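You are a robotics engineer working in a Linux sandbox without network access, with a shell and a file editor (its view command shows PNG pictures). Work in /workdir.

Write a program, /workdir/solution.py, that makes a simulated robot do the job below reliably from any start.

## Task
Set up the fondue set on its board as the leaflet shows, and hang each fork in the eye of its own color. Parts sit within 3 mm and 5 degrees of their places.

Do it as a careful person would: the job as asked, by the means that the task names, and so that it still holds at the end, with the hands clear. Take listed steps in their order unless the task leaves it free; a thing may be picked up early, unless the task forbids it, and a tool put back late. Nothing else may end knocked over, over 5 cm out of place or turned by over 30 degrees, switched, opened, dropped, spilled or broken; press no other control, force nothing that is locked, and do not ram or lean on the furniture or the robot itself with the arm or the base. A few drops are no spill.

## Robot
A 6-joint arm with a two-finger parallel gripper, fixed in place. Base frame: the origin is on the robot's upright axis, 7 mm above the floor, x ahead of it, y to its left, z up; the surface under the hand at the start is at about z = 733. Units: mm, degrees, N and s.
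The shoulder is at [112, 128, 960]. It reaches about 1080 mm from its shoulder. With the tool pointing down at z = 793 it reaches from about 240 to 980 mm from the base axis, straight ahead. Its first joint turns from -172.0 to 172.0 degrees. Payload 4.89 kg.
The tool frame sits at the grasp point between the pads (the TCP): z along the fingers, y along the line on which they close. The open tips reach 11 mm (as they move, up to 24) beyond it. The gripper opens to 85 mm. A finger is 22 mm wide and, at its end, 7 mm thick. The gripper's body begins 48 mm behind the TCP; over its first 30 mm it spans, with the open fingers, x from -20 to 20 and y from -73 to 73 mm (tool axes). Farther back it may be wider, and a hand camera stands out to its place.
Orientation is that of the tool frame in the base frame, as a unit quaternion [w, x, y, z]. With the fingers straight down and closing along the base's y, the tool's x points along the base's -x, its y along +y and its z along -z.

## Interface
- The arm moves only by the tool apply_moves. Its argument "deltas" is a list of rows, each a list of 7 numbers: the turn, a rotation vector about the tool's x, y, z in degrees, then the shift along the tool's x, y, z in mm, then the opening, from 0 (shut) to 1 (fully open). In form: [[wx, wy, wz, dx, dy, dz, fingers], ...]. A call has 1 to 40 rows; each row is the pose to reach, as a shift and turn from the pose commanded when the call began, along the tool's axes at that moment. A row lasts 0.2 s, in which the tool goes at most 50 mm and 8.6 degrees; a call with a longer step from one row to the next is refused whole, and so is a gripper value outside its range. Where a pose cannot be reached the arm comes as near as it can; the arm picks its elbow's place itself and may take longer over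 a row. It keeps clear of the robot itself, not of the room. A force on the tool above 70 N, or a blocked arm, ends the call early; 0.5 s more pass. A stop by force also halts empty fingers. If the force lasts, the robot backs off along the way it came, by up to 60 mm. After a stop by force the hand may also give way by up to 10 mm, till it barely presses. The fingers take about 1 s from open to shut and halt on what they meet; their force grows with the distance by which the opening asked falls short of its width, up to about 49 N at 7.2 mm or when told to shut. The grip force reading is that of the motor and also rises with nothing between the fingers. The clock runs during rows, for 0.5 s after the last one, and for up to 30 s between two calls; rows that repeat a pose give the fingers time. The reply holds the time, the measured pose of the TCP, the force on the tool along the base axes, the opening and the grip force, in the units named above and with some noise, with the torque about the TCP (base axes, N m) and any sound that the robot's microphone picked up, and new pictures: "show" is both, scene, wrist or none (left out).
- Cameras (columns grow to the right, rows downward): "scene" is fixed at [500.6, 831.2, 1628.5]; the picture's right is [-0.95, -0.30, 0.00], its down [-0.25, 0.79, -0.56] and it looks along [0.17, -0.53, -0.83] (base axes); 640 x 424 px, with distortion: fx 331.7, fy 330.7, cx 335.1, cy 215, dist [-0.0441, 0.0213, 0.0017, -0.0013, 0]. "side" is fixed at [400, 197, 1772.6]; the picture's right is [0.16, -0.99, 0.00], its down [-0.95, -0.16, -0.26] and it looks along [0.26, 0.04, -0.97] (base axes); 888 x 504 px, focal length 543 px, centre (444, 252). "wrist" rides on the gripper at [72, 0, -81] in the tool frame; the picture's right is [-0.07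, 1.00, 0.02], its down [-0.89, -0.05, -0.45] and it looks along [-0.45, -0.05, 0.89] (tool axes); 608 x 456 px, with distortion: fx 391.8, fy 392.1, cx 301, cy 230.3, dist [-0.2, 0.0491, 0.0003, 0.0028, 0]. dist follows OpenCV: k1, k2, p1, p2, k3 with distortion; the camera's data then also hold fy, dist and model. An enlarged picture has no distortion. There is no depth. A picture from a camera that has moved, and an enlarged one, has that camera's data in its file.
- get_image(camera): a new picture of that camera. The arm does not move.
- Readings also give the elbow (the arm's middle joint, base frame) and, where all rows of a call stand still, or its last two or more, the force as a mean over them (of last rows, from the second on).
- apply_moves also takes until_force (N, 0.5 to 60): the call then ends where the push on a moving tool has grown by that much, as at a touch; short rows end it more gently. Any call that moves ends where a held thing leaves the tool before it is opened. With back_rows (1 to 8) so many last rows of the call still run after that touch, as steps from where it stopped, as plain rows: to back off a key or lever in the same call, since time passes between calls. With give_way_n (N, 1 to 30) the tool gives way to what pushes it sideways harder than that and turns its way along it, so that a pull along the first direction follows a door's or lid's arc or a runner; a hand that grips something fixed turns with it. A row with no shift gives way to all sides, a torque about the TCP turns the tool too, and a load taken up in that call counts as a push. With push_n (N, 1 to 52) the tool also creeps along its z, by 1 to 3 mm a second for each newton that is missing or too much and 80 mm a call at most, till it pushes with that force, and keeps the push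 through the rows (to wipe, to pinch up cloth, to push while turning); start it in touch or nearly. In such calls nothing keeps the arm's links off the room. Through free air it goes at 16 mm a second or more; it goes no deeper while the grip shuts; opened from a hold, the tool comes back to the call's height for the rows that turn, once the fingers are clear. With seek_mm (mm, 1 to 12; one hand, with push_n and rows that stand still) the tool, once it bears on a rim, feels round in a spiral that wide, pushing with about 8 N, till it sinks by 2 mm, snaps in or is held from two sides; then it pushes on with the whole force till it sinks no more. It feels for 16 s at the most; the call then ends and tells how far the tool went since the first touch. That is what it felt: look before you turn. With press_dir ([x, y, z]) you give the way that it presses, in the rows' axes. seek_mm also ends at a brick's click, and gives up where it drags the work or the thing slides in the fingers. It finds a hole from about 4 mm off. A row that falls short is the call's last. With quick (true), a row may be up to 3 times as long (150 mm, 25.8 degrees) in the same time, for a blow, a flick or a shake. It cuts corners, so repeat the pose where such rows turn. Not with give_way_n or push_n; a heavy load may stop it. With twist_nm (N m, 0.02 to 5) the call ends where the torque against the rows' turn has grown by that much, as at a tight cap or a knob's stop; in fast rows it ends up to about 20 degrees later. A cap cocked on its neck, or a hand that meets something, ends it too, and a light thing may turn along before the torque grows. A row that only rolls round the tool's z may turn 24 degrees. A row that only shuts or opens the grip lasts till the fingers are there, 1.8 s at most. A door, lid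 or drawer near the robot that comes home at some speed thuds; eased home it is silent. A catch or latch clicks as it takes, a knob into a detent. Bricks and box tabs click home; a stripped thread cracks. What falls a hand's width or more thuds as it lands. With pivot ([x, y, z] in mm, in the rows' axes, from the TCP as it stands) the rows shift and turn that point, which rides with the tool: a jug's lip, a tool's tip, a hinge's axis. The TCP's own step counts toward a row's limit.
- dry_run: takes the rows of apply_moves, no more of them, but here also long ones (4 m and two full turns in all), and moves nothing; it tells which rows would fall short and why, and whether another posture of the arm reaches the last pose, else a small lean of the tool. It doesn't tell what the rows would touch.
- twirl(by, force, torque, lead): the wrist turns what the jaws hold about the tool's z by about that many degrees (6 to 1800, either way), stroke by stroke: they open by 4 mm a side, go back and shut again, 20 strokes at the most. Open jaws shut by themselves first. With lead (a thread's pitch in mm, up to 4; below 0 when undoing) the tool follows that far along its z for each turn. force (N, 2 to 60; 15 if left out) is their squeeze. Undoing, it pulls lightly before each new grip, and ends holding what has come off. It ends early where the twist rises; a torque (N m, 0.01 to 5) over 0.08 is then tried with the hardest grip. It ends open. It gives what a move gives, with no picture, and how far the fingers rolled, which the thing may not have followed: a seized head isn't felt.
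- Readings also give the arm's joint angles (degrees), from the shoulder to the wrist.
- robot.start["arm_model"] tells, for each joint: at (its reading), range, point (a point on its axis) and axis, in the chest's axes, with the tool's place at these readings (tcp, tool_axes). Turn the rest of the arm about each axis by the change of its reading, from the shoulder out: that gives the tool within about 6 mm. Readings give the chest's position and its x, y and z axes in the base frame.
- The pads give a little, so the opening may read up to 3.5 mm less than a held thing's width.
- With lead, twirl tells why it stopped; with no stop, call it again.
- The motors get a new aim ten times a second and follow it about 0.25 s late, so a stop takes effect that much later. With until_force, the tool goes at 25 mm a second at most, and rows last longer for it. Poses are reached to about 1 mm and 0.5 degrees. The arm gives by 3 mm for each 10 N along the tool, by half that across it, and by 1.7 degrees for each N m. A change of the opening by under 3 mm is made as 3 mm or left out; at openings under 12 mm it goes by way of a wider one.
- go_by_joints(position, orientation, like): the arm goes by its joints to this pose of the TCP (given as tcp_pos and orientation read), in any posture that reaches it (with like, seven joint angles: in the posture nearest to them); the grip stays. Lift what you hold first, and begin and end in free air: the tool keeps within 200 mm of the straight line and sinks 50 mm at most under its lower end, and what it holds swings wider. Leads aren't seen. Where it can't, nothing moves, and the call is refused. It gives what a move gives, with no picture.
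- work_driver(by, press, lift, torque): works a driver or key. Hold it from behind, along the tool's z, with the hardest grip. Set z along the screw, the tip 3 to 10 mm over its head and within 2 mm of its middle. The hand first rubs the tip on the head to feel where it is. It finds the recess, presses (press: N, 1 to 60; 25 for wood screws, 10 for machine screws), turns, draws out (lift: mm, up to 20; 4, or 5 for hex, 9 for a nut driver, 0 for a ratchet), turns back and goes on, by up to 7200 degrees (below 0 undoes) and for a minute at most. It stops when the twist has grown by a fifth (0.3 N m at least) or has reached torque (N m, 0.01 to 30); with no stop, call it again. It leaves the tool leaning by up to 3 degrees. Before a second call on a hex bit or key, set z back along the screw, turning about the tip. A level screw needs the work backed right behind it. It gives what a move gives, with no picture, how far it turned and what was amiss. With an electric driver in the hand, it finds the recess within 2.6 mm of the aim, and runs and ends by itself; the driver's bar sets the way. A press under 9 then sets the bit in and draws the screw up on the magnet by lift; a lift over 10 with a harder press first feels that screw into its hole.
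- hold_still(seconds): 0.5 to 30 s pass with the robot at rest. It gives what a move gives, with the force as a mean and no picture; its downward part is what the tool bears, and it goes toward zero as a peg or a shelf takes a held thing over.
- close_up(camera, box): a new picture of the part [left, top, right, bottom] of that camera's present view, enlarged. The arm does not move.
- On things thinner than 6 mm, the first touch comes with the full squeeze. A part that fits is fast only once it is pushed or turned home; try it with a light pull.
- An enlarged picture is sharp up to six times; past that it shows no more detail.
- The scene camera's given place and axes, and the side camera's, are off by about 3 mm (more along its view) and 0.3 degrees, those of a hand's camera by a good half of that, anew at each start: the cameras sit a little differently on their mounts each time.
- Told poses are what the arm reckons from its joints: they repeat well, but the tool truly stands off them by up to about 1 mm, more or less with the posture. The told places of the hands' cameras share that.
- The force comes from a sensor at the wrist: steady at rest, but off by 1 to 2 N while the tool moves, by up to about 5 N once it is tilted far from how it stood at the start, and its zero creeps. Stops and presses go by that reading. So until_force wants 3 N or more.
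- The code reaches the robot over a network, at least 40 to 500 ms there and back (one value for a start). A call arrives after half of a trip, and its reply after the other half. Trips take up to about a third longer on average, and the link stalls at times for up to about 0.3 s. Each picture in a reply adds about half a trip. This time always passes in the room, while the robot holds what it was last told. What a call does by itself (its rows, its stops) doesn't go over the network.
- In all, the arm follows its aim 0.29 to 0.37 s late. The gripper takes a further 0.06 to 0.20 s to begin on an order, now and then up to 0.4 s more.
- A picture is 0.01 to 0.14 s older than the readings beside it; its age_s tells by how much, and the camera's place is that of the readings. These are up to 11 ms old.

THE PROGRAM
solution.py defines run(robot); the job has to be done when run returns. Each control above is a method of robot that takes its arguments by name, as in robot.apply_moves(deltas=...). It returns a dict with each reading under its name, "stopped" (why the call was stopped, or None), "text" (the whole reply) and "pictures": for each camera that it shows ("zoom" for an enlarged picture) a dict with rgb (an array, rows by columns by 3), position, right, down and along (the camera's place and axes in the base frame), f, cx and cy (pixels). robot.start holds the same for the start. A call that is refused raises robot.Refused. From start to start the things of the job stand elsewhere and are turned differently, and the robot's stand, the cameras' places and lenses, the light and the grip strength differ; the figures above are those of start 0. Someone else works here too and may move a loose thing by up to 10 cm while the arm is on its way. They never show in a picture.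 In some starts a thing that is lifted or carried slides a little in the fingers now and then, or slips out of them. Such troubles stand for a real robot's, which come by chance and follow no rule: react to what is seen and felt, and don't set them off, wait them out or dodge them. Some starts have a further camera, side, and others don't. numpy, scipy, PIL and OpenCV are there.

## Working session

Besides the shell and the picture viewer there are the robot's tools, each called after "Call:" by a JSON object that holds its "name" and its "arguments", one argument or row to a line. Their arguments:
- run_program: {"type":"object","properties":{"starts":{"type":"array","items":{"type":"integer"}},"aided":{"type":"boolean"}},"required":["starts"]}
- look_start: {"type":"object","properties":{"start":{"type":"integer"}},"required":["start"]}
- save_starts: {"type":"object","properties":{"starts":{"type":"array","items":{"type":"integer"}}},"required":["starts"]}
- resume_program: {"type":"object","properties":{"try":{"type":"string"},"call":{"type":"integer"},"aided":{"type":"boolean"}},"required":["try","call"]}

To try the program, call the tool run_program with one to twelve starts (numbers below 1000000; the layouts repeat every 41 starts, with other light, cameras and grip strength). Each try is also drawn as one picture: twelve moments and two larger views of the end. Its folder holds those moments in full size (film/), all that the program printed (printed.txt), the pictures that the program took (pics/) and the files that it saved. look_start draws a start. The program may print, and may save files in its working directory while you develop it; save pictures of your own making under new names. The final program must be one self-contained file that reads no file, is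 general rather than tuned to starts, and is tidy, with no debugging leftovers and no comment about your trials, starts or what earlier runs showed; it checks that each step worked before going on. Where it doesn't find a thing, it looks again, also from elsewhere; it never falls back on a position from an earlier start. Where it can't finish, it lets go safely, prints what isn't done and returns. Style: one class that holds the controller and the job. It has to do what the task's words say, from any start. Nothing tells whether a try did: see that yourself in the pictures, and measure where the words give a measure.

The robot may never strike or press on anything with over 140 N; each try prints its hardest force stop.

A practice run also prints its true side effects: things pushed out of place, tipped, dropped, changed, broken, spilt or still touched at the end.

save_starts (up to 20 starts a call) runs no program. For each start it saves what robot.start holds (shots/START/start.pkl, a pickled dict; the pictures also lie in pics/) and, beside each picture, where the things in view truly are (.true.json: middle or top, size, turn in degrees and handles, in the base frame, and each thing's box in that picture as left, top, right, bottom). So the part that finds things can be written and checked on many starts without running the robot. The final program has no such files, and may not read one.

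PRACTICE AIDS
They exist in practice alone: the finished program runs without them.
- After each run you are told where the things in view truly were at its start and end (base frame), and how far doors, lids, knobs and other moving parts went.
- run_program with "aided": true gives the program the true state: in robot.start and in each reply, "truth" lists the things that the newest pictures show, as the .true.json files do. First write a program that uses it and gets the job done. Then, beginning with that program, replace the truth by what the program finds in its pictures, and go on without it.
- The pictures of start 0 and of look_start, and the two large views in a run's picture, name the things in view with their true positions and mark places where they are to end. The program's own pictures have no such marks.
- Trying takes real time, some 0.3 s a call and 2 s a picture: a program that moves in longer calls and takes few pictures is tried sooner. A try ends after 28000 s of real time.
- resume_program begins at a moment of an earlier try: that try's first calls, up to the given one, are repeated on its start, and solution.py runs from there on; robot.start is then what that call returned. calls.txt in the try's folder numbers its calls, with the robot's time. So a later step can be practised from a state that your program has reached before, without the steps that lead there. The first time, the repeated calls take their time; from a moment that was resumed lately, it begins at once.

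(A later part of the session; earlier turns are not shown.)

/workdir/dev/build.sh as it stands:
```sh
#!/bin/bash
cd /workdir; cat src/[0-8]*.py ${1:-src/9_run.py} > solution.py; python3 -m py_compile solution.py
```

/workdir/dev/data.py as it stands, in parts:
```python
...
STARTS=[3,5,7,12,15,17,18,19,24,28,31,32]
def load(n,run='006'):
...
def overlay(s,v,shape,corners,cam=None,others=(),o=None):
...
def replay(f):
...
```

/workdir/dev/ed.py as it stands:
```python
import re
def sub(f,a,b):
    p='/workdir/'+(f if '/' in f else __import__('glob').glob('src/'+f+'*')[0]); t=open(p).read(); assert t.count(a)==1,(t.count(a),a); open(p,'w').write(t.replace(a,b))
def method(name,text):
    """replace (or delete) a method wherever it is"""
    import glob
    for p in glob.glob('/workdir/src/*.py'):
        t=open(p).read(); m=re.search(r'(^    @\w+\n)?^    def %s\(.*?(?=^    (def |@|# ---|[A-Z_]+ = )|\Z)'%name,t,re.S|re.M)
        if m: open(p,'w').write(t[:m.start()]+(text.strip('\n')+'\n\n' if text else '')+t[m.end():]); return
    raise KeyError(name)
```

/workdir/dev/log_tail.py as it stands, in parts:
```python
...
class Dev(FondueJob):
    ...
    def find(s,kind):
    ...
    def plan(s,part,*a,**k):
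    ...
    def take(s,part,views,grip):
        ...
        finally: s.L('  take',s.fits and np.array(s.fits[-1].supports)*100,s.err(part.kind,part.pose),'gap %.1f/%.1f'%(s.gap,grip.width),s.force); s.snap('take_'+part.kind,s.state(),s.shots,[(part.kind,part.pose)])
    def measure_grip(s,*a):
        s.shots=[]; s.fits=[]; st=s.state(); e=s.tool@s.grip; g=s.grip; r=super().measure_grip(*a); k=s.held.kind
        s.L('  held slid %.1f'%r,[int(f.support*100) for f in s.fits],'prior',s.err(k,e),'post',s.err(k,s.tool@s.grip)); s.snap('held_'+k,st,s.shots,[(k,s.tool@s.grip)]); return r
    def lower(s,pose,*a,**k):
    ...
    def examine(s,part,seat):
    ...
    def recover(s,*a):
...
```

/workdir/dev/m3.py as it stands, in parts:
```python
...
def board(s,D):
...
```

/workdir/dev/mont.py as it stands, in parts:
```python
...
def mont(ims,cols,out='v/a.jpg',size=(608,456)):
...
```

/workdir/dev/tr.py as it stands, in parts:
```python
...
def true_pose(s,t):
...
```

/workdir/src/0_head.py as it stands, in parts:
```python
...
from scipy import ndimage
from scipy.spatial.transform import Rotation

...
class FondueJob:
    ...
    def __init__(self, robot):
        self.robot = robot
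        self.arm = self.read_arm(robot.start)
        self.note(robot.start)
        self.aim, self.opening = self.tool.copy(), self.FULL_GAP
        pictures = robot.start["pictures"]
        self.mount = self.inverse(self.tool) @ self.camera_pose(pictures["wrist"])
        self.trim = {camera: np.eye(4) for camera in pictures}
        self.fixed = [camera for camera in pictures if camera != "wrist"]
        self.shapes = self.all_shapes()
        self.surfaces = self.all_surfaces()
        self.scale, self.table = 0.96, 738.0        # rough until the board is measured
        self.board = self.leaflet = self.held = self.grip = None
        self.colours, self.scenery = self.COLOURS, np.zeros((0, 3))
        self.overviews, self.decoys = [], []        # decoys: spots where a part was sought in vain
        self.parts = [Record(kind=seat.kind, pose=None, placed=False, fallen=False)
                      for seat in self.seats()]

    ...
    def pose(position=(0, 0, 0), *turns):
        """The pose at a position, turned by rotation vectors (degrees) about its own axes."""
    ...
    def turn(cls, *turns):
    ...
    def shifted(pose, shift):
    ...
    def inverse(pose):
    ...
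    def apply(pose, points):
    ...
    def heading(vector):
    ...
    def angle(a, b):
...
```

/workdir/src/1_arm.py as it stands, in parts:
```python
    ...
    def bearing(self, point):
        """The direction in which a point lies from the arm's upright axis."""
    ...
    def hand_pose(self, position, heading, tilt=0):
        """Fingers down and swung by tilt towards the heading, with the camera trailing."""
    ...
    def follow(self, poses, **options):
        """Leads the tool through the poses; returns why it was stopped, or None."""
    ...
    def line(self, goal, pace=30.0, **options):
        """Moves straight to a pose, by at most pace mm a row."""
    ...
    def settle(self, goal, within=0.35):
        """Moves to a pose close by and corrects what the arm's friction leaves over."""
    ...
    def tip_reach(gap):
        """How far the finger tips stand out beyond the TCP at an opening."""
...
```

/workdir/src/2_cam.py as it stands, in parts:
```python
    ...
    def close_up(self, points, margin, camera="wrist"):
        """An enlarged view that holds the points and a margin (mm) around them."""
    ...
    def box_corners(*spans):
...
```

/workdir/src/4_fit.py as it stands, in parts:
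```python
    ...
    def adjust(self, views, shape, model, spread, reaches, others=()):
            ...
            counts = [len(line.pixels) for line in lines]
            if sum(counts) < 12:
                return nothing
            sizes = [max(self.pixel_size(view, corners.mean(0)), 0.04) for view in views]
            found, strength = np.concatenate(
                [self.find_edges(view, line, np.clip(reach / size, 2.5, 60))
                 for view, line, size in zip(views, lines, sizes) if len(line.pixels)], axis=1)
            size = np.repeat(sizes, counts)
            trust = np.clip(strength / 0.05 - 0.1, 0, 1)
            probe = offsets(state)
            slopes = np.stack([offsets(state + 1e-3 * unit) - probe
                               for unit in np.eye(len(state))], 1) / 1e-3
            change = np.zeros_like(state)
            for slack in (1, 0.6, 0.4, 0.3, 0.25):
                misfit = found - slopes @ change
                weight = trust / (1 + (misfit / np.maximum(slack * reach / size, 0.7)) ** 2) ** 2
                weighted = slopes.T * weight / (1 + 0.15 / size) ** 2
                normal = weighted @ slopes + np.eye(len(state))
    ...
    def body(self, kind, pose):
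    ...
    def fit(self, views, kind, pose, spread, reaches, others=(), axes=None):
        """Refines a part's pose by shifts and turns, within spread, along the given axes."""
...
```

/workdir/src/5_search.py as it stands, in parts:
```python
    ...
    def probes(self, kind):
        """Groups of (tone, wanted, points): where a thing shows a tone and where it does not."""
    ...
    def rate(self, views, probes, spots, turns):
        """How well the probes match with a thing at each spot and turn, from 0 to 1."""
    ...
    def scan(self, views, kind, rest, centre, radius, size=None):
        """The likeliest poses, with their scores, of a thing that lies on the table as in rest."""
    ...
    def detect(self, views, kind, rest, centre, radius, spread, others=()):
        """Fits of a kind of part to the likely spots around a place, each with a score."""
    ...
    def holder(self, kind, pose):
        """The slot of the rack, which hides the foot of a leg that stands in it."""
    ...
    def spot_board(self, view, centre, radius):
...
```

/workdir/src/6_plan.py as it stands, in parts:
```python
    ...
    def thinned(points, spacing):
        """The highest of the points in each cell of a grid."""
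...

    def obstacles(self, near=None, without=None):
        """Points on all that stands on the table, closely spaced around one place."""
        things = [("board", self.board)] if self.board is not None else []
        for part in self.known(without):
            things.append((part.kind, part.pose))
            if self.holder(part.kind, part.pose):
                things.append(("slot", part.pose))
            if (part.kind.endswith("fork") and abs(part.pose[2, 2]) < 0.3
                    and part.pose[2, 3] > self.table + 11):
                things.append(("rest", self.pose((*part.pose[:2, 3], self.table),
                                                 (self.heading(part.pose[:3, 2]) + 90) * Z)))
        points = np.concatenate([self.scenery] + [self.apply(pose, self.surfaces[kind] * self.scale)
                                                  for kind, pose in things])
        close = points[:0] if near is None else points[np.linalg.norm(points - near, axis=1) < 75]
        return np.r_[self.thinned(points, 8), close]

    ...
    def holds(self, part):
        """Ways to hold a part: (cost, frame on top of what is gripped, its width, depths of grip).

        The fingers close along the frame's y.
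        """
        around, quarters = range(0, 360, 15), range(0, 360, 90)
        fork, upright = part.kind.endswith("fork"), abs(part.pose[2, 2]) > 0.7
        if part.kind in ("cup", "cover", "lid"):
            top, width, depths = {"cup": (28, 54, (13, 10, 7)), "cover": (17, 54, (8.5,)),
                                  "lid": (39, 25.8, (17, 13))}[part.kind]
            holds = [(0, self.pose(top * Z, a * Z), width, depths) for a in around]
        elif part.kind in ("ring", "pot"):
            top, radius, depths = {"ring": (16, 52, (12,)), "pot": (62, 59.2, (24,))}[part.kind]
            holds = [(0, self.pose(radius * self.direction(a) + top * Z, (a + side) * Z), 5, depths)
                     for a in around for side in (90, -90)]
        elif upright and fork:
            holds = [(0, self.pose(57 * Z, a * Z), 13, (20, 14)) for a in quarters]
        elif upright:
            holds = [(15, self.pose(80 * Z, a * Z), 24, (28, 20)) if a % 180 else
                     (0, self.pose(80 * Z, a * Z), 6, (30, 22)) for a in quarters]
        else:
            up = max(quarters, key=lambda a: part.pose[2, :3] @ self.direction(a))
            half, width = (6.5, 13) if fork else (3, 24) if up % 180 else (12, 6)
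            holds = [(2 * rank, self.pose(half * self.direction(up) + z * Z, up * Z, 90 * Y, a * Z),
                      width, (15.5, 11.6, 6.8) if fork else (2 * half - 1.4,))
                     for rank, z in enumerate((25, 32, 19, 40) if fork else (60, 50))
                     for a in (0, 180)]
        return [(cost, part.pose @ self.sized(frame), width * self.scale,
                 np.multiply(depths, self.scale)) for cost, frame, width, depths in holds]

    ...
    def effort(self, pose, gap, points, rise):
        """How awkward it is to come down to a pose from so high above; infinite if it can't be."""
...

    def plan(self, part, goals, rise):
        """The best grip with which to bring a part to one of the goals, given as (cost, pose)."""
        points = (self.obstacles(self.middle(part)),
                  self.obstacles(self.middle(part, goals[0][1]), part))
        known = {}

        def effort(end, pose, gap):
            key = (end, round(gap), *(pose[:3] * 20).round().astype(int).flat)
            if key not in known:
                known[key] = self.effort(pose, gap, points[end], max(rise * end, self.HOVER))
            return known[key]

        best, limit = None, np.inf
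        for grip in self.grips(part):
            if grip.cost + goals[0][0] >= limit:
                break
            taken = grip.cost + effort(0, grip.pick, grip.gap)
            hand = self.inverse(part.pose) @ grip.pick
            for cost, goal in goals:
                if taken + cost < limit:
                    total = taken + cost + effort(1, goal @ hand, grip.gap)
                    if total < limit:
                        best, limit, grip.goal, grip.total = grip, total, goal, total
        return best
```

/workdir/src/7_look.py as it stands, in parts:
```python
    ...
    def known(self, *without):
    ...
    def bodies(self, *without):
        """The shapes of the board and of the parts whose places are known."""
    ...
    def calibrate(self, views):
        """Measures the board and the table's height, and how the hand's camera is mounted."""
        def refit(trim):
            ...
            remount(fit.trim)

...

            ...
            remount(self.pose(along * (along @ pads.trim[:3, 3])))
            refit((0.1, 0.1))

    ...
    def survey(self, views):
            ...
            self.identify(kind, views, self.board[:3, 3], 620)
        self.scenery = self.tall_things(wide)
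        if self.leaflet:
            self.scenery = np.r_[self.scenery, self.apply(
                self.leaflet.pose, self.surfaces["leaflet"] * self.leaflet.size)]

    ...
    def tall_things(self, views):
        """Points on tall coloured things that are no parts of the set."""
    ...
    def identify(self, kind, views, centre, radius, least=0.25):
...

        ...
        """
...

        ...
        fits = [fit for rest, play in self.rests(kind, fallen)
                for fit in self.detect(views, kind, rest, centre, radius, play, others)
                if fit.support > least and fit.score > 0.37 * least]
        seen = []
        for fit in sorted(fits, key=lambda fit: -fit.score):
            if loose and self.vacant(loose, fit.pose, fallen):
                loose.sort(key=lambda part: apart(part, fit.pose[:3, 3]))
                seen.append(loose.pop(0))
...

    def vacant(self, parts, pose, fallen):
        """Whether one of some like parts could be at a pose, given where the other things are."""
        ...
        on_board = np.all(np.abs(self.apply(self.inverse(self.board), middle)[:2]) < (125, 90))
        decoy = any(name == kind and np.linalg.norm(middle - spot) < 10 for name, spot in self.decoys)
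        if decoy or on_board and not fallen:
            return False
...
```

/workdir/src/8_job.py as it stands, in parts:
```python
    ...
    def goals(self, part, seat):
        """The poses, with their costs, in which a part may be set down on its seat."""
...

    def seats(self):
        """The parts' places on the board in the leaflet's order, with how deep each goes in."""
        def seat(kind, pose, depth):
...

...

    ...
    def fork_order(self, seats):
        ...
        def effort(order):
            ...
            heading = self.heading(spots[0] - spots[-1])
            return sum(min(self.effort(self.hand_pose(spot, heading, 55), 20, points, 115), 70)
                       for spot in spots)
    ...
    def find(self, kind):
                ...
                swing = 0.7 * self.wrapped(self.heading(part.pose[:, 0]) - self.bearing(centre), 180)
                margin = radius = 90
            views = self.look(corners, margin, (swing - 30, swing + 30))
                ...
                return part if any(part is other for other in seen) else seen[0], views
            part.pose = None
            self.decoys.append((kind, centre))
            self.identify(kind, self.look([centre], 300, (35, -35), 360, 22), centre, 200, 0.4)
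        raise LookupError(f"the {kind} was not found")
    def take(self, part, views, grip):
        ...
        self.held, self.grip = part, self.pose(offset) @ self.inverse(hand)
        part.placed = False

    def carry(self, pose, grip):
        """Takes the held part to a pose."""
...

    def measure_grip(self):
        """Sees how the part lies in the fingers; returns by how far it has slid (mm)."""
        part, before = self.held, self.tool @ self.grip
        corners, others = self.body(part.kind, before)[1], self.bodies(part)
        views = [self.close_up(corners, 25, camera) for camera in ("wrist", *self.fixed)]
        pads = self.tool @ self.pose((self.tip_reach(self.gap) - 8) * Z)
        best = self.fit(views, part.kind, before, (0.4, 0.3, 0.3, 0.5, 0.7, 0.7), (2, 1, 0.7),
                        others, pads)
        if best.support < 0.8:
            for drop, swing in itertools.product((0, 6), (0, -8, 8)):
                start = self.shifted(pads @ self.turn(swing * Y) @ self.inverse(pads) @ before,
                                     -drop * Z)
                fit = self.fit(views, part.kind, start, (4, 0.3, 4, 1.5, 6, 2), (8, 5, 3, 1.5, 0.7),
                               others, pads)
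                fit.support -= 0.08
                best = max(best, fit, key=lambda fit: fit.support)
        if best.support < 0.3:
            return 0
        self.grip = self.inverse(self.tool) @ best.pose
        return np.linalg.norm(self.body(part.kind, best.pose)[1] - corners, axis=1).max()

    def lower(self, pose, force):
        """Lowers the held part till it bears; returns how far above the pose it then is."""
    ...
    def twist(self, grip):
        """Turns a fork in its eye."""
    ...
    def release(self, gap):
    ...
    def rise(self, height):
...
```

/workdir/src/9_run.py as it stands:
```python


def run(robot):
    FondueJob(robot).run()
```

Call:
{"name": "run_program", "arguments": {
  "starts": [6,4],
  "aided": true
}}

```text
start 6: the program ran to its end; ended at 395 s after 201 calls; force stops 0; side effects: none; picture: runs/012_start6/film.png
truly, at the start (base frame, mm): fondue board middle [643.0, 148.0, 794.0], turned -99.0 degrees; burner cup middle [843.0, 219.0, 751.0], turned -149.0 degrees; burner cover middle [679.0, 329.0, 745.0], turned 152.0 degrees; stand leg middle [724.0, -231.0, 781.0], turned 63.0 degrees; stand leg middle [759.0, -249.0, 781.0], turned 63.0 degrees; stand leg middle [794.0, -267.0, 781.0], turned 62.0 degrees; stand ring middle [749.0, -91.0, 745.0], turned -93.0 degrees; fondue pot middle [637.0, 468.0, 768.0], turned -20.0 degrees; pot lid middle [840.0, 356.0, 756.0], turned 91.0 degrees; green fondue fork middle [564.0, -134.0, 757.0], turned -110.0 degrees; red fondue fork middle [552.0, -170.0, 757.0], turned -108.0 degrees; blue fondue fork middle [580.0, -84.0, 757.0], turned -108.0 degrees; yellow fondue fork middle [594.0, -42.0, 757.0], turned -108.0 degrees; leg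 rack middle [759.0, -249.0, 748.0], turned -27.0 degrees; fork rest middle [554.0, -100.0, 746.0], turned -108.0 degrees
truly, at the end (base frame, mm): fondue board middle [643.0, 148.0, 794.0], turned -99.0 degrees; burner cup middle [649.0, 188.0, 766.0], turned -149.0 degrees; burner cover middle [649.0, 188.0, 782.0], turned 92.0 degrees; stand leg middle [700.0, 180.0, 792.0], turned 171.0 degrees; stand leg middle [759.0, -250.0, 781.0], turned 66.0 degrees; stand leg middle [679.0, 273.0, 754.0], turned 156.0 degrees; stand ring middle [749.0, -91.0, 745.0], turned -93.0 degrees; fondue pot middle [637.0, 468.0, 768.0], turned -20.0 degrees; pot lid middle [840.0, 356.0, 756.0], turned 91.0 degrees; green fondue fork middle [564.0, -134.0, 757.0], turned -110.0 degrees; red fondue fork middle [552.0, -170.0, 757.0], turned -108.0 degrees; blue fondue fork middle [580.0, -84.0, 757.0], turned -108.0 degrees; yellow fondue fork middle [594.0, -42.0, 757.0], turned -108.0 degrees; fork rest middle [554.0, -100.0, 746.0], turned -108.0 degrees
leg: it is not where it was set down
leg: there is no way to grip it
leg: there is no way to grip it
leg: there is no way to grip it
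leg: there is no way to grip it
leg: there is no way to grip it
leg: there is no way to grip it
leg: there is no way to grip it
Not done: leg, leg, ring, pot, lid, blue fork, green fork, yellow fork, red fork

start 4: the program ran to its end; ended at 346 s after 172 calls; force stops 0; side effects: none; picture: runs/012_start4/film.png
truly, at the start (base frame, mm): fondue board middle [709.0, 234.0, 798.0], turned -106.0 degrees; burner cup middle [546.0, 183.0, 758.0], turned 85.0 degrees; burner cover middle [530.0, 332.0, 753.0], turned 51.0 degrees; stand leg middle [840.0, -115.0, 786.0], turned 101.0 degrees; stand leg middle [877.0, -108.0, 786.0], turned -78.0 degrees; stand leg middle [913.0, -101.0, 786.0], turned -80.0 degrees; stand ring middle [835.0, 72.0, 752.0], turned 25.0 degrees; fondue pot middle [552.0, 531.0, 774.0], turned 111.0 degrees; pot lid middle [748.0, 538.0, 763.0], turned 10.0 degrees; green fondue fork middle [645.0, -109.0, 766.0], turned -85.0 degrees; red fondue fork middle [648.0, -79.0, 766.0], turned -91.0 degrees; blue fondue fork middle [649.0, 16.0, 766.0], turned -83.0 degrees; yellow fondue fork middle [644.0, -20.0, 766.0], turned -81.0 degrees; fork rest middle [628.0, -58.0, 754.0], turned -91.0 degrees
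truly, at the end (base frame, mm): fondue board middle [710.0, 234.0, 798.0], turned -106.0 degrees; burner cup middle [719.0, 269.0, 773.0], turned 99.0 degrees; burner cover middle [719.0, 270.0, 787.0], turned 51.0 degrees; stand leg middle [766.0, 256.0, 797.0], turned 164.0 degrees; stand leg middle [877.0, -108.0, 786.0], turned -78.0 degrees; stand leg middle [708.0, 316.0, 797.0], turned -75.0 degrees; stand ring middle [835.0, 72.0, 752.0], turned 25.0 degrees; fondue pot middle [552.0, 531.0, 774.0], turned 111.0 degrees; pot lid middle [748.0, 538.0, 763.0], turned 10.0 degrees; green fondue fork middle [645.0, -109.0, 766.0], turned -85.0 degrees; red fondue fork middle [648.0, -79.0, 766.0], turned -91.0 degrees; blue fondue fork middle [649.0, 16.0, 766.0], turned -83.0 degrees; yellow fondue fork middle [644.0, -20.0, 766.0], turned -81.0 degrees; fork rest middle [628.0, -58.0, 754.0], turned -91.0 degrees
Giving up: the leg was not found
Not done: leg, ring, pot, lid, blue fork, green fork, yellow fork, red fork
```

```bash
cd /workdir; cat runs/012_start6/log.txt | cut -c1-260
```

```text
#19 t36 c3 board err[0.2 0.2 0.8] tilt 0.0/0 yaw -99/-99 k 0.991 table 737.3 trim [-0.2  1.3  1.5]
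#23 t36 c17 survey missing [] leaflet 0.89 fixed ['scene', 'side'] scenery 14404 WRONG ['leg']
#27 t61 c17 FIND cup err[-0.   0.1  0.2] tilt 0.0/0 yaw 0/-149
#27 t61 c20   plan cup cost 8/9 tilt 0 gap 68
#37 t82 c21   take [91.5 91.1 96.7] err[-0.   0.1  0.3] tilt 0.0/0 yaw 0/-149 gap 53.6/53.5 [-0.1  0.1  1.8]
#42 t86 c21   held slid 0.5 [96] prior err[ 0.2 -0.3  1.1] tilt 0.1/0 yaw 0/-149 post err[-0.  -0.6  0.9] tilt 0.3/0 yaw -0/-149
    #44 stop stopped in row 7: the force on the tool  [0.3, -0.2, 0.0] gap 53.6 tcp [649.9, 188.0, 795.0]
#44 t91 c21   lower short 0.2 xy [0.5 0.4] F [ 0.3 -0.2  0. ]
#50 t102 c21   examine True [92, 95] off [-0.3  0.5 -0.1] err[-0.3 -0.3  0.9] tilt 0.3/0 yaw 0/-149
#54 t110 c21 FIND cover err[0.7 0.2 0.9] tilt 0.0/0 yaw 0/152
#54 t110 c22   plan cover cost 0/3 tilt 0 gap 68
#64 t128 c22   take [97.1 98.2 99. ] err[0.6 0.2 1.2] tilt 0.0/0 yaw 0/152 gap 53.3/53.5 [0.3 0.1 2.1]
#69 t134 c23   held slid 0.2 [77, 69, 69, 69, 70, 69, 39] prior err[ 0.4 -0.   0.9] tilt 0.2/0 yaw -60/93 post err[ 0.3 -0.1  0.9] tilt 0.5/0 yaw -60/93
    #74 stop stopped in row 7: the force on the tool  [-0.3, -0.5, 0.8] gap 53.3 tcp [650.6, 187.1, 803.8]
#74 t142 c23   lower short 0.2 xy [ 1.1 -0.1] F [-0.3 -0.5  0.8]
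#80 t153 c23   examine True [58, 42] off [-0.1 -0.4  0.5] err[-0.3 -0.4  1.1] tilt 0.3/0 yaw -60/92
#84 t162 c24 FIND leg err[-0.  -0.2  0.9] tilt 0.1/0 yaw 63/63
#84 t162 c24   plan leg cost 0/7 tilt 0 gap 20
#92 t182 c24   take [71.9 85.3 75.6] err[0.9 0.1 0.9] tilt 0.1/0 yaw 63/63 gap 6.1/5.9 [ 0.1 -0.3  0.3]
#97 t189 c25   held slid 0.8 [90] prior err[0.5 0.8 0.4] tilt 0.3/0 yaw 172/172 post err[0.7 0.5 0.4] tilt 0.3/0 yaw 172/172
    #102 stop stopped in row 12: the force on the tool [-0.1, 0.0, 0.2] gap 6.1 tcp [699.7, 179.9, 827.2]
#102 t197 c25   lower short 0.0 xy [-0.2  0. ] F [-0.1  0.   0.2]
#108 t209 c25   examine True [98, 99] off [-0.4  1.  -0.4] err[-0.2  0.4  0.4] tilt 0.4/0 yaw 172/171
#112 t217 c26 FIND leg err[ 1.1 -0.4  0.9] tilt 0.2/0 yaw 69/62
#112 t217 c26   plan leg cost 0/11 tilt 0 gap 20
#122 t239 c26   take [71.6 66.9 46.9] err[ 0.2 -0.3  0.7] tilt 0.2/0 yaw 69/69 gap 6.1/5.9 [-0.1  0.1  0.6]
#127 t247 c27   held slid 7.1 [54, 76, 77, 78, 80, 73, 72] prior err[ 0.5 -0.2  4. ] tilt 0.2/0 yaw 111/111 post err[-1.   2.  -1.6] tilt 1.9/0 yaw 111/111
#131 t251 c27   held slid 0.3 [89] prior err[-0.7  1.5 -2.1] tilt 0.3/2 yaw 111/111 post err[-0.9  1.5 -2.1] tilt 0.2/2 yaw 111/111
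    #136 stop stopped in row 6: the force on the tool  [-0.3, 0.1, 0.4] gap 6.1 tcp [630.9, 233.5, 850.3]
#136 t258 c27   lower short 17.5 xy [ 0.1 -0.2] F [-0.3  0.1  0.4]
    #137 stop stopped in row 4: the force on the tool  [-0.5, -0.3, 0.8] gap 6.1 tcp [630.9, 233.5, 850.3]
#137 t259 c27   lower short 17.5 xy [-0.1 -0.4] F [-0.5 -0.3  0.8]
#141 t262 c27   held slid 0.2 [80] prior err[-0.6  1.5 -1.9] tilt 0.2/2 yaw 111/111 post err[-0.8  1.5 -1.9] tilt 0.1/2 yaw 112/111
    #143 stop stopped in row 6: the force on the tool  [-0.9, 0.0, 0.9] gap 6.1 tcp [630.9, 233.6, 850.1]
#143 t266 c27   lower short 17.3 xy [ 0.  -0.2] F [-0.9  0.   0.9]
    #144 stop stopped in row 4: the force on the tool  [-1.1, 0.2, 2.1] gap 6.1 tcp [630.8, 233.7, 850.1]
#144 t267 c27   lower short 17.3 xy [-0.1 -0.1] F [-1.1  0.2  2.1]
#148 t270 c28   held slid 17.2 [73, 71, 72, 69, 66, 73, 75] prior err[-1.5  1.3 -1.3] tilt 0.6/1 yaw 111/110 post err[-3.9  8.  -8.5] tilt 11.5/1 yaw 111/110
#152 t274 c29   held slid 9.4 [26, 64, 68, 60, 66, 69, 80] prior err[ -3.2   6.6 -10.8] tilt 0.1/12 yaw 111/111 post err[ -2.5   8.9 -16.3] tilt 6.5/12 yaw 109/111
#156 t277 c29   held slid 14.8 [17, 6, -8, 3, 6, 44, 35] prior err[ -2.5   6.4 -17.3] tilt 0.2/18 yaw 111/114 post err[  1.8   1.3 -22.6] tilt 9.2/18 yaw 111/114
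    #158 stop stopped in row 12: the force on the tool [-0.4, -0.3, 0.6] gap 6.1 tcp [630.6, 236.8, 851.0]
#158 t283 c29   lower short -1.5 xy [0.  0.1] F [-0.4 -0.3  0.6]
#164 t295 c29   examine False [9, 14] off [ -0.    0.  -15.9] err[-48.6 -37.7  22.9] tilt 0.0/110 yaw 111/156
#164 t295 c29 SETBACK it is not where it was set down
#169 t304 c32 FIND leg err[ 0.  -0.2 -0.1] tilt 109.8/110 yaw 155/156
#169 t304 c33   plan leg None
#169 t304 c33 SETBACK there is no way to grip it
#174 t319 c36 FIND leg err[-0.1  0.2  0.6] tilt 110.1/110 yaw 155/156
#174 t319 c37   plan leg None
#174 t319 c37 SETBACK there is no way to grip it
#179 t332 c39 FIND leg err[-0.1  0.1  0.9] tilt 110.1/110 yaw 156/156
#179 t332 c40   plan leg None
#179 t332 c40 SETBACK there is no way to grip it
#184 t346 c43 FIND leg err[-0.4  0.   1.7] tilt 110.2/110 yaw 156/156
#184 t346 c44   plan leg None
#184 t346 c44 SETBACK there is no way to grip it
#189 t359 c47 FIND leg err[-0.2  0.1  1.3] tilt 109.9/110 yaw 156/156
#189 t359 c47   plan leg None
#189 t359 c47 SETBACK there is no way to grip it
#194 t373 c50 FIND leg err[-0.2  0.   0.5] tilt 110.1/110 yaw 156/156
#194 t373 c51   plan leg None
#194 t373 c51 SETBACK there is no way to grip it
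#199 t386 c54 FIND leg err[0.1 0.2 0.4] tilt 109.8/110 yaw 156/156
#199 t386 c55   plan leg None
#199 t386 c55 SETBACK there is no way to grip it
#201 t395 c55 end
```

```bash
cd /workdir && cat > dev/st.py <<'E'
import sys,glob,cv2,numpy as np
k=float(sys.argv[1]); d=sys.argv[2]
ims=[cv2.imread(sorted(glob.glob(f'/workdir/runs/{n}*.jpg' if '/' in n else f'/workdir/runs/{d}/{n}*.jpg'))[0])[:,:2432] for n in sys.argv[3:]]; w=max(i.shape[1] for i in ims)
cv2.imwrite('/workdir/v/a.jpg',cv2.resize(np.vstack([np.pad(i,((0,0),(0,w-i.shape[1]),(0,0))) for i in ims]),None,fx=k,fy=k,interpolation=cv2.INTER_AREA),[1,92])
E
python3 dev/st.py .75 012_start6 097 127 148; grep -v stop runs/012_start4/log.txt | cut -c1-200 | tail -22
```

```text
#43 t88 c19   lower short -0.0 xy [-0.1 -0.5] F [ 0.8 -0.4  1.4]
#49 t100 c19   examine True [92, 92] off [ 0.  -0.3  0.3] err[0.  1.1 0.5] tilt 0.0/0 yaw 15/99
#53 t108 c20 FIND cover err[0.3 0.9 0.5] tilt 0.0/0 yaw 0/51
#53 t108 c20   plan cover cost 0/1 tilt 0 gap 64
#60 t124 c20   take [97.1 97.1 99. ] err[0.3 0.8 1.1] tilt 0.0/0 yaw 0/51 gap 49.0/49.9 [ 0.6 -0.1  1.4]
#65 t129 c21   held slid 2.6 [73, 85, 85, 84, 85, 86, 84] prior err[0.6 0.1 1.6] tilt 0.1/0 yaw 0/51 post err[ 1.1  0.6 -0. ] tilt 2.2/0 yaw 0/51
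#69 t133 c21   held slid 0.5 [95] prior err[ 0.7  0.1 -0. ] tilt 0.2/2 yaw 0/51 post err[0.8 0.2 0.3] tilt 0.1/2 yaw 0/51
#74 t140 c21   lower short -0.3 xy [0.  0.2] F [-0.6  0.   1.7]
#80 t152 c21   examine True [61, 53] off [-0.2 -0.7  0.4] err[0.7 0.4 1.1] tilt 0.1/0 yaw 0/51
#84 t162 c22 FIND leg err[0.9 0.3 1.1] tilt 0.2/0 yaw 101/101
#84 t162 c22   plan leg cost 0/6 tilt 0 gap 20
#94 t182 c22   take [78.5 80.8 71.4] err[-0.   0.1  1.1] tilt 0.2/0 yaw 102/102 gap 5.7/5.5 [-0.3  0.3  0.9]
#99 t188 c23   held slid 1.2 [88] prior err[-0.3 -0.3  0.7] tilt 0.1/0 yaw 164/164 post err[0.3 0.1 0.7] tilt 0.7/0 yaw 164/164
#104 t196 c23   lower short 0.2 xy [ 0.3 -0. ] F [ 0.3 -0.5  0.9]
#110 t208 c23   examine True [98, 95] off [0.6 0.4 0.2] err[0.9 0.6 0.5] tilt 0.3/0 yaw 164/164
#114 t218 c23 FIND leg err[0.6 1.1 1.1] tilt 0.0/0 yaw 100/-80
#114 t218 c24   plan leg cost 0/14 tilt 0 gap 20
#124 t239 c24   take [75.2 78.  82.2] err[0.1 1.  0.4] tilt 0.0/0 yaw 100/-80 gap 5.7/5.5 [-0.1  0.2  1.3]
#129 t247 c24   held slid 0.8 [99] prior err[-0.2  0.   0.2] tilt 0.4/0 yaw 104/-76 post err[0.1 0.3 0.4] tilt 0.7/0 yaw 103/-76
#134 t255 c24   lower short -0.1 xy [0.1 0.6] F [ 0.2 -0.3  1.4]
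#140 t270 c25   examine True [99, 100] off [ 0.6 -0.1  0.3] err[0.9 1.2 0.5] tilt 0.2/0 yaw 105/-75
#172 t346 c36 end
```

View /workdir/v/a.jpg

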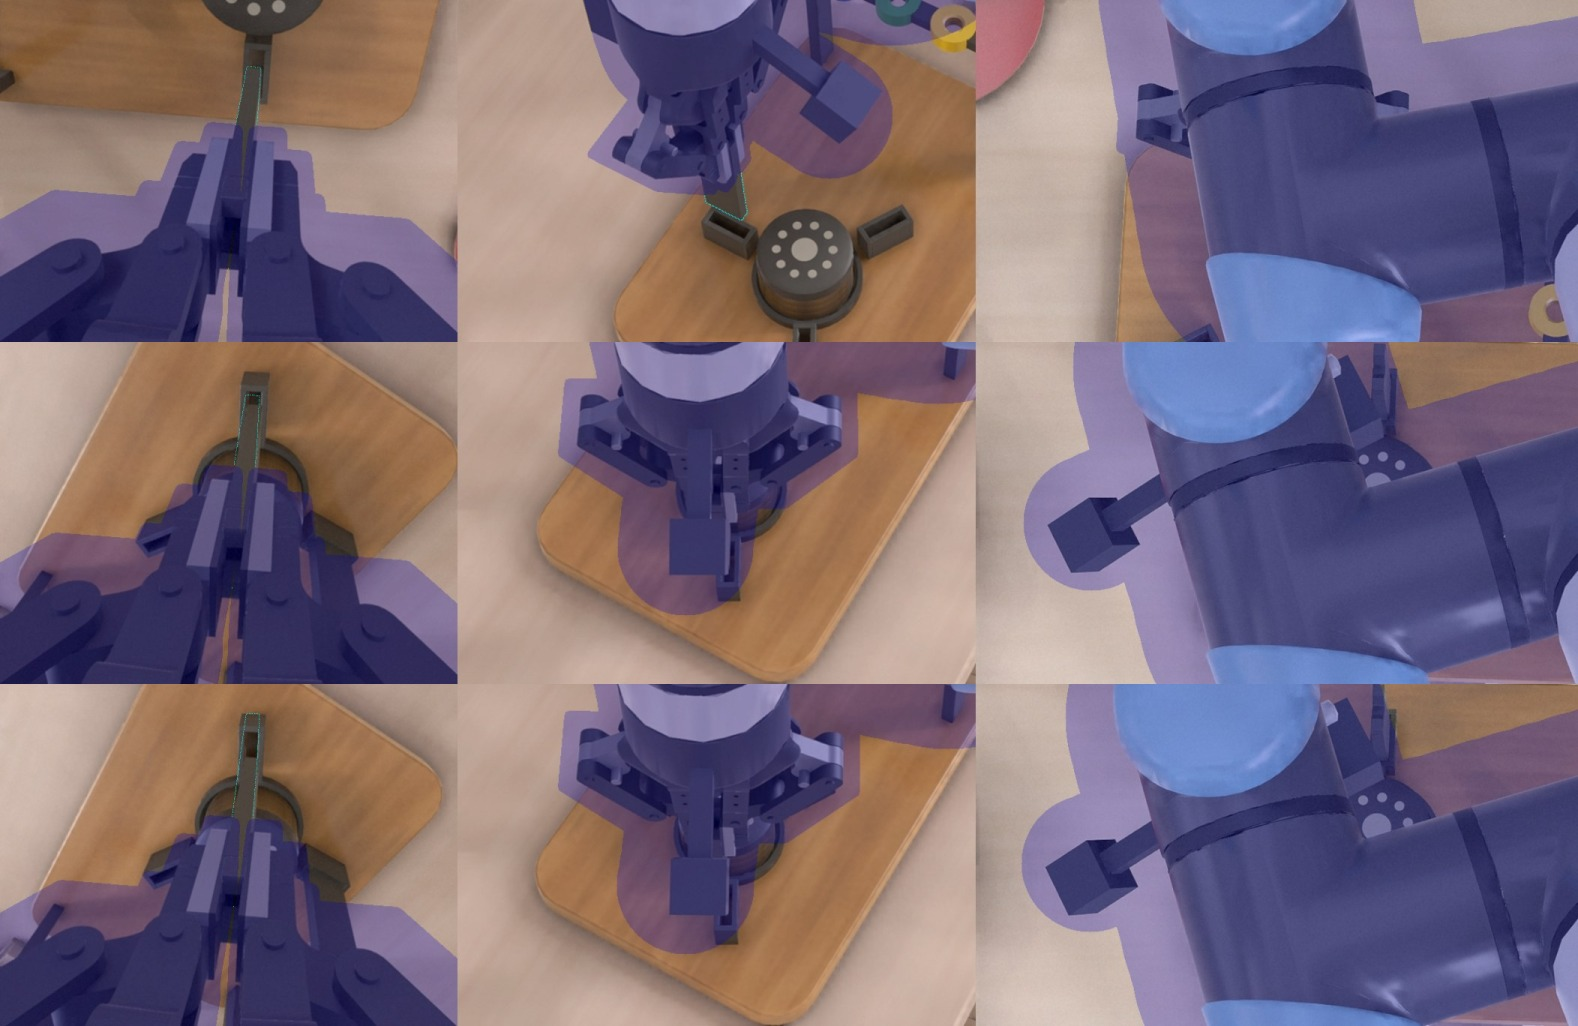

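```bash
cd /workdir && dev/build.sh dev/off_tail.py; cat > dev/t3.py <<'E'
from data import *
from tr import true_pose
s,V,d=replay('012_start4/172_find*.pkl'); t=[t for t in d['truth'] if t['name']=='stand leg' and t['centre'][1]<0][0]; P=true_pose(s,t)[1]; P[2,3]=s.table+5*s.scale
print([(p.placed,p.pose is not None and p.pose[:3,3]) for p in s.parts if p.kind=='leg'],P[:3,3],len(V))
ims=[]
for i in range(0,6,2):
    W=V[i:i+2]
    for pr in s.probes('leg'): print(round(s.rate(W,[(pr[0],pr[1],pr[2]*s.scale)],P[None,:3,3],np.array([t['yaw']]))[0],2),end=' ')
    f=s.fit(W,'leg',P,(5,5,0,.3,0,12),(6,4,2,1),s.holder('leg',P)); print(f.support,f.values)
    print([(round(f.score,2),round(f.support,2),(f.pose-P)[:2,3].round()) for f in s.detect(W,'leg',s.pose(5*s.scale*Z),P[:3,3],90,(5,5,0,.3,0,12))][:6])
    ims+=[overlay(s,v,*s.body('leg',P)) for v in W]
mont(ims,3,size=(456,342))
R=[]
for n in STARTS:
    s,V,T=load(n); b=[t for t in T if 'board' in t['name']][0]
    r=s.spot_board(V['board'][0],b['centre'],60); s.board,s.scale=r.pose,r.size; s.calibrate(V['board'][:3]+V['survey'])
    zs=np.mean([t['centre'][2]-t['size'][2]/2 for t in T if t['name'].split()[-1] in('board','cup','cover','ring','pot','lid','rack','rest')])
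    R.append([s.table-zs,s.scale*250-b['size'][0]])
print(np.mean(R,0),np.std(R,0))
E
python3 dev/t3.py; head -1 runs/012_start4/log.txt
```

```text
[(np.True_, array([708.82, 317.27, 760.58])), (np.True_, array([767.09, 256.79, 760.52])), (False, array([ 877.26, -107.45,  750.11]))] [ 877.   -108.    750.11] 16
1.0 1.0 0.63 0.76 0.72 0.7815126050420168 [ 0.36  0.82  0.   -0.03  0.    0.03]
[(np.float64(0.32), np.float64(0.56), array([1., 1.])), (np.float64(0.1), np.float64(0.27), array([  3., -13.])), (np.float64(0.1), np.float64(0.39), array([-4.,  2.])), (np.float64(0.14), np.float64(0.54), array([0., 4.])), (np.float64(0.05), np.float64(0.35), array([-7., 13.])), (np.float64(0.05), np.float64(0.45), array([-2., 16.]))]
0.96 0.93 0.94 0.64 0.82 0.8738738738738738 [ 0.32  0.41  0.    0.03  0.   -0.63]
[(np.float64(0.52), np.float64(0.89), array([0., 0.])), (np.float64(0.15), np.float64(0.35), array([ 7., -4.])), (np.float64(0.09), np.float64(0.28), array([ 4., -3.])), (np.float64(0.06), np.float64(0.26), array([-2.,  7.])), (np.float64(0.06), np.float64(0.3), array([-6., 10.])), (np.float64(0.05), np.float64(0.39), array([-64.,  -1.]))]
1.0 1.0 0.93 0.74 0.75 0.8235294117647058 [0.44 0.94 0.   0.07 0.   0.22]
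[(np.float64(0.43), np.float64(0.81), array([0., 1.])), (np.float64(0.12), np.float64(0.31), array([ 1., -7.])), (np.float64(0.11), np.float64(0.42), array([0., 4.]))]
[-0.01 -0.01] [0.4  0.36]
#19 t36 c3 board err[1.  0.5 1.1] tilt 0.0/0 yaw -106/-106 k 0.924 table 745.5 trim [-1.4  2.2 -1.6]
```

View /workdir/v/a.jpg

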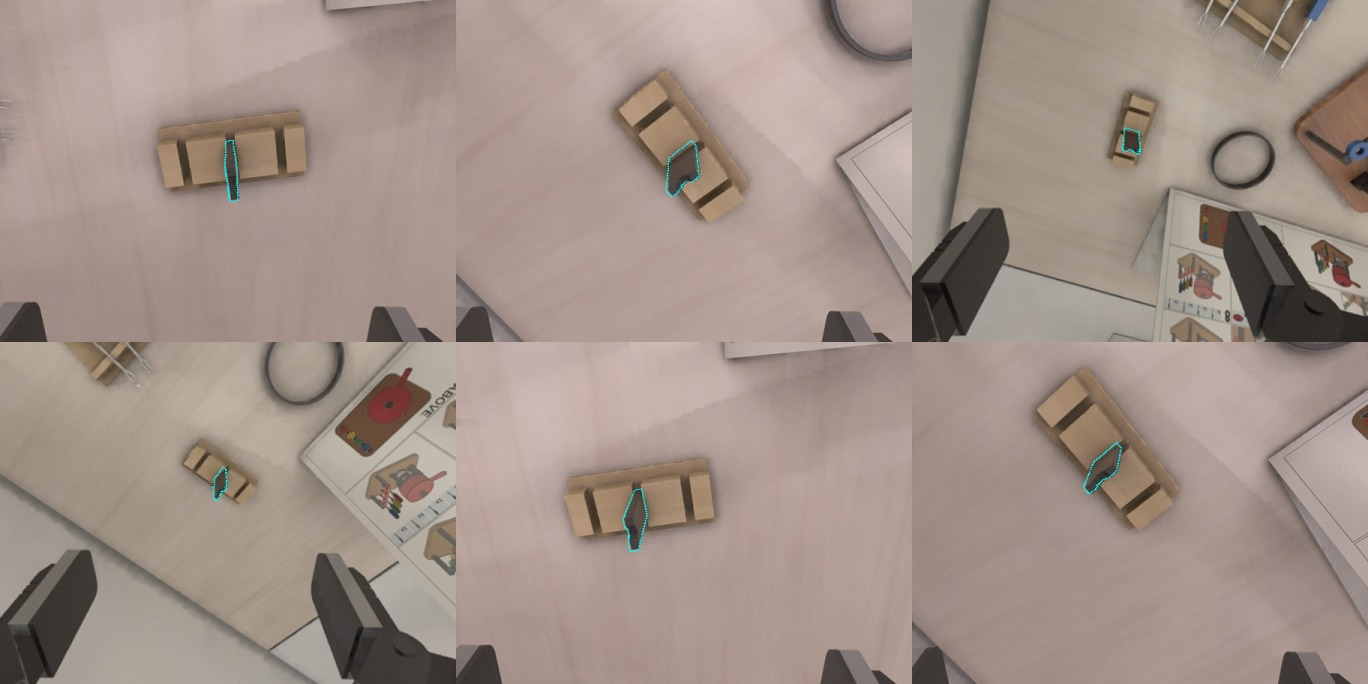

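```bash
cd /workdir && python3 - <<'E'
import sys; sys.path.insert(0,'dev')
from ed import *
sub('4','''trust = np.clip(strength / 0.05 - 0.1, 0, 1)
''','''trust = (np.clip(strength / 0.05 - 0.1, 0, 1)       # a view's points err together
                     * np.minimum(30 / np.repeat(counts, counts), 1))
''')
sub('7','refit((0.1, 0.1))','refit((0, 0.1))')
method('detect','''
    def detect(self, views, kind, spots, spread, others):
        """Fits of a kind of part to likely spots, given as (score, pose), each with a new score."""
        found = []
        for score, pose in spots:
            fit = self.fit(views, kind, pose, spread, (6, 4, 3, 2, 1),
                           others + self.holder(kind, pose),
                           self.pose(pose[:3, 3], self.heading(pose[:3, 0]) * Z))
            fit.score = score * fit.support
            found.append(fit)
        return found
''')
sub('7','''                for fit in self.detect(views, kind, rest, centre, radius, play, others)
''','''                for fit in self.detect(views, kind, self.scan(views, kind, rest, centre, radius),
                                       play, others)
''')
sub('7','''            if loose and self.vacant(loose, fit.pose, fallen):
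''','''            decoy = views is self.overviews and any(
                np.linalg.norm((fit.pose - pose)[:3, 3]) < 10 for pose in self.decoys)
            if loose and not decoy and self.vacant(loose, fit.pose, fallen):
''')
sub('7','''        decoy = any(name == kind and np.linalg.norm(middle - spot) < 10 for name, spot in self.decoys)
        if decoy or on_board''','''        if on_board''')
sub('8','''            part.pose = None
            self.decoys.append((kind, centre))
''','''            self.decoys.append(part.pose)
            part.pose = None
''')
sub('8','margin = radius = 90','margin, radius = 75, 90')
# planner
sub('6','''holds = [(15, self.pose(80 * Z, a * Z), 24, (28, 20)) if a % 180 else
                     (0, self.pose''','''holds = [(0, self.pose(80 * Z, a * Z), 24, (30, 22)) if a % 180 else
                     (30, self.pose''')
method('grips','''
    def grips(self, part, goal):
        """All the poses in which the hand might take a part to a goal, the handiest first."""
        down = -part.pose[:3, :3] @ goal[2, :3]         # the direction that is to point down
        slant = 0.6 * self.angle(down, -Z)
        pad = self.box_corners(np.linspace(-11, 11, 12), (0,), np.linspace(-36, 0, 19))
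        grips = []
        for cost, frame, width, depths in self.holds(part):
            for tilt, (rank, depth) in itertools.product(range(-50, 51, 5), enumerate(depths)):
                hand = self.hand_pose((0, 0, 0), 0, tilt)
                points = self.apply(hand, pad + self.tip_reach(width) * Z)
                top = points[:, 2].min() + depth
                hand[:3, 3] = -points[points[:, 2] < top, 0].mean(), 0, -top
                pick = frame @ hand
                lean = self.angle(pick[:3, 2], down)
                grips += [Record(pick=pick, width=width, gap=width + slack,
                                 cost=cost + 4 * rank ** 2 + 0.6 * abs(lean - slant) + extra)
                          for slack, extra in ((14, 0), (8, 3), (4, 8))
                          if width + slack > 12 and lean < 82]
        return sorted(grips, key=lambda grip: grip.cost)
''')
sub('6','''def plan(self, part, goals, rise):''','''def plan(self, part, goals, rise, limit=np.inf):''')
sub('6','''        best, limit = None, np.inf
        for grip in self.grips(part):''','''        best = None
        for grip in self.grips(part, goals[0][1]):''')
method('obstacles','''
    def bedding(self, part):
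        """The piece of the rack or rest, if any, that a part lies in, as (kind, pose)."""
        if self.holder(part.kind, part.pose):
            return [("slot", part.pose)]
        if (part.kind.endswith("fork") and abs(part.pose[2, 2]) < 0.3 and not part.fallen
                and part.pose[2, 3] > self.table + 11):
            return [("rest", self.pose((*part.pose[:2, 3], self.table),
                                       (self.heading(part.pose[:3, 2]) + 90) * Z))]
        return []

    def obstacles(self, near=None, without=None):
        """Points on all that stands on the table, closely spaced around one place."""
        things = [] if self.board is None else [("board", self.board), *self.emptied]
        for part in self.known(without):
            things += [(part.kind, part.pose), *self.bedding(part)]
        points = np.concatenate([self.scenery] + [self.apply(pose, self.surfaces[kind] * self.scale)
                                                  for kind, pose in things])
        close = points[:0] if near is None else points[np.linalg.norm(points - near, axis=1) < 85]
        return np.r_[self.thinned(points, 8), close]
''')
sub('0','''        self.overviews, self.decoys = [], []        # decoys: spots where a part was sought in vain
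''','''        self.overviews = []
        self.decoys = []                            # poses at which a part was sought in vain
        self.emptied = []                           # pieces of rack and rest whose parts are gone
        self.footing = []                           # points known to lie on the table
''')
sub('7','''        self.scenery = self.tall_things(wide)
        if self.leaflet:
''','''        self.footing += [self.body(part.kind, part.pose)[1].mean(0) for part in self.known()]
        self.footing += list(self.apply(self.board, self.box_corners((-110, 110), (-80, 80), (0,))))
        self.scenery = self.tall_things(wide)
        if self.leaflet:
            self.footing += list(self.apply(self.leaflet.pose, [180 * X, -180 * X]))
''')
sub('8','''    def seats(self):''','''    def free_places(self, part):
        """Poses, with their costs, in which a leg or fork can be laid down to be gripped anew."""
        half, length, hold = (3, 40, 60) if part.kind == "leg" else (6.5, -18, 25)
        points = np.concatenate([self.obstacles(without=part)] + [
            self.apply(pose, self.surfaces[kind] * self.scale) for kind, pose in self.bedding(part)])
        tree = cKDTree(points[:, :2])
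        table = cv2.convexHull(np.array(self.footing, np.float32)[:, :2].copy())
        steps, places = np.arange(-450, 450, 20), []
        for spot in self.board[:3, 3] + self.box_corners(steps, steps, (half * self.scale,)):
            inside = cv2.pointPolygonTest(table, spot[:2], True)
            for swing in (0, -30, 30, -60, 60) if inside > 10 else ():
                pose = (self.pose(spot, (self.bearing(spot) + swing - 90) * Z, 90 * X)
                        @ self.pose(-(length + hold) / 2 * Z))
                ends = self.shapes[part.kind].corners[:, 2]
                axis = self.apply(pose, np.outer(np.linspace(ends.min(), ends.max(), 8), Z))
                room = min(tree.query(axis[:, :2])[0].min(), 60)
                if room > 22:
                    places.append((abs(swing) / 10 + (60 - room) / 2, pose))
        rated = [(cost + self.effort(self.hand_pose(self.apply(pose, hold * Z) + 26 * Z,
                                                    self.heading(-pose[:3, 2]), 35), 35, points, 55),
                  pose) for cost, pose in sorted(places, key=lambda place: place[0])[:150]]
        return sorted(rated, key=lambda place: place[0])[:25]

    def seats(self):''')
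sub('0','from scipy.spatial.transform','from scipy.spatial import cKDTree\nfrom scipy.spatial.transform')
sub('8','''        part.placed = False

''','''        self.emptied += self.bedding(part)
        part.placed = False

''')
method('measure_grip','''
    def measure_grip(self):
        """Sees how the part lies in the fingers; returns by how far it has slid (mm)."""
        part, before = self.held, self.tool @ self.grip
        corners, others = self.body(part.kind, before)[1], self.bodies(part)
        views = [self.close_up(corners, 12, camera) for camera in ("wrist", *self.fixed)]
        pads = self.tool @ self.pose((self.tip_reach(self.gap) - 8) * Z)
        best = self.fit(views, part.kind, before, (0.5, 0.4, 0.6, 0.5, 0.5, 0.7), (2, 1, 0.7),
                        others, pads)
        if best.support < 0.85:
            for drop, swing in ((0, 0), (4, 0), (8, 0), (4, -8), (4, 8)):
                start = self.shifted(pads @ self.turn(swing * Y) @ self.inverse(pads) @ before,
                                     -drop * Z)
                fit = self.fit(views, part.kind, start, (2, 0.4, 4, 1, 2, 1), (6, 4, 2, 1, 0.7),
                               others, pads)
                fit.support -= 0.12 + 0.005 * abs(swing)
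                best = max(best, fit, key=lambda fit: fit.support)
        if best.support < 0.3:
            return 0
        self.grip = self.inverse(self.tool) @ best.pose
        return np.linalg.norm(self.body(part.kind, best.pose)[1] - corners, axis=1).max()
''')
method('insert','''
    def seek(self):
        """Lets the held part, which bears on a rim, feel round for its hole."""
        down = -self.aim[2, :3]
        self.follow([self.aim] * 3, push_n=6, seek_mm=5, press_dir=down.tolist())
        self.aim = self.tool.copy()

    def insert(self, grip, depth):
        """Brings the held part over its goal, lines it up and lowers it till it is seated."""
        slack = max(1.8, 0.15 * depth)
        for _ in range(2):
            for _ in range(2):
                self.carry(self.shifted(grip.goal, (depth + self.POISE) * Z), grip)
                if self.measure_grip() < 2:
                    break
            self.settle(self.shifted(grip.goal, (depth + 9) * Z) @ self.inverse(self.grip))
            short = self.lower(grip.goal, 6)
            if short > slack:
                self.seek()
                drift = (self.tool @ self.grip - grip.goal)[:3, 3] * (1, 1, 0)
                short = self.lower(self.shifted(grip.goal, drift), 6)
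            if short < slack:
                return
        raise RuntimeError("it did not go into its place")
''')
sub('0','''    ROUND =''','''    POISE = 35.0                            # height over its seat at which a held part is looked at
    ROUND =''')
method('install','''
    def lay_aside(self, part, views):
        """Lays a part that is awkward to grip on a free spot; returns whether there was one."""
        places = self.free_places(part)
        grip = places and self.plan(part, places, self.HOVER)
        if grip:
            self.take(part, views, grip)
            self.rise(40)
            self.carry(self.shifted(grip.goal, 25 * Z), grip)
            self.line(grip.goal @ self.inverse(self.grip), pace=3, until_force=4)
            self.release(grip.gap)
            part.fallen = True
        return bool(grip)

    def install(self, seat):
        """Brings a part to its seat, trying again after setbacks; returns whether it sits there."""
        part, views, turns, limit = None, [], 0, 120
        for _ in range(8):
            try:
                if part is None:
                    part, views = self.find(seat.kind)
                hanging = part.placed and part.kind.endswith("fork")
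                lying, depth = abs(part.pose[2, 2]) < 0.7, seat.depth * self.scale
                grip = self.plan(part, self.goals(part, seat), 0 if hanging else depth + self.POISE,
                                 limit if lying else np.inf)
                if grip is None and part.placed:
                    break
                if grip is None:
                    limit = np.inf
                    if not (lying and self.lay_aside(part, views)):
                        raise RuntimeError("there is no good way to grip it")
                    part = None
                    continue
                self.take(part, views, grip)
                if hanging:
                    self.twist(grip)
                else:
                    self.rise(40)
                    self.insert(grip, depth)
                self.release(grip.gap)
                part.pose, views, turns = grip.goal, [], turns + 1
                if (self.examine(part, seat) < 3.5 or turns > 3) and part.placed:
                    break
            except RuntimeError as setback:
                print(f"{seat.kind}: {setback}")
                self.recover(self.hold)
                if part and not part.placed:
                    part = None
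        seat.part = part if part and part.placed else None
        return seat.part is not None
''')
sub('8','''        self.emptied += self''','''        self.hold = grip
        self.emptied += self''')
sub('0','self.held = self.grip = None','self.held = self.hold = self.grip = None')
sub('8','self.hand_pose(spot, heading, 55), 20, points, 115)','self.hand_pose(spot, heading, 55), 20, points, 125)')
E
dev/build.sh dev/log_tail.py
```

```text
(no output)
```

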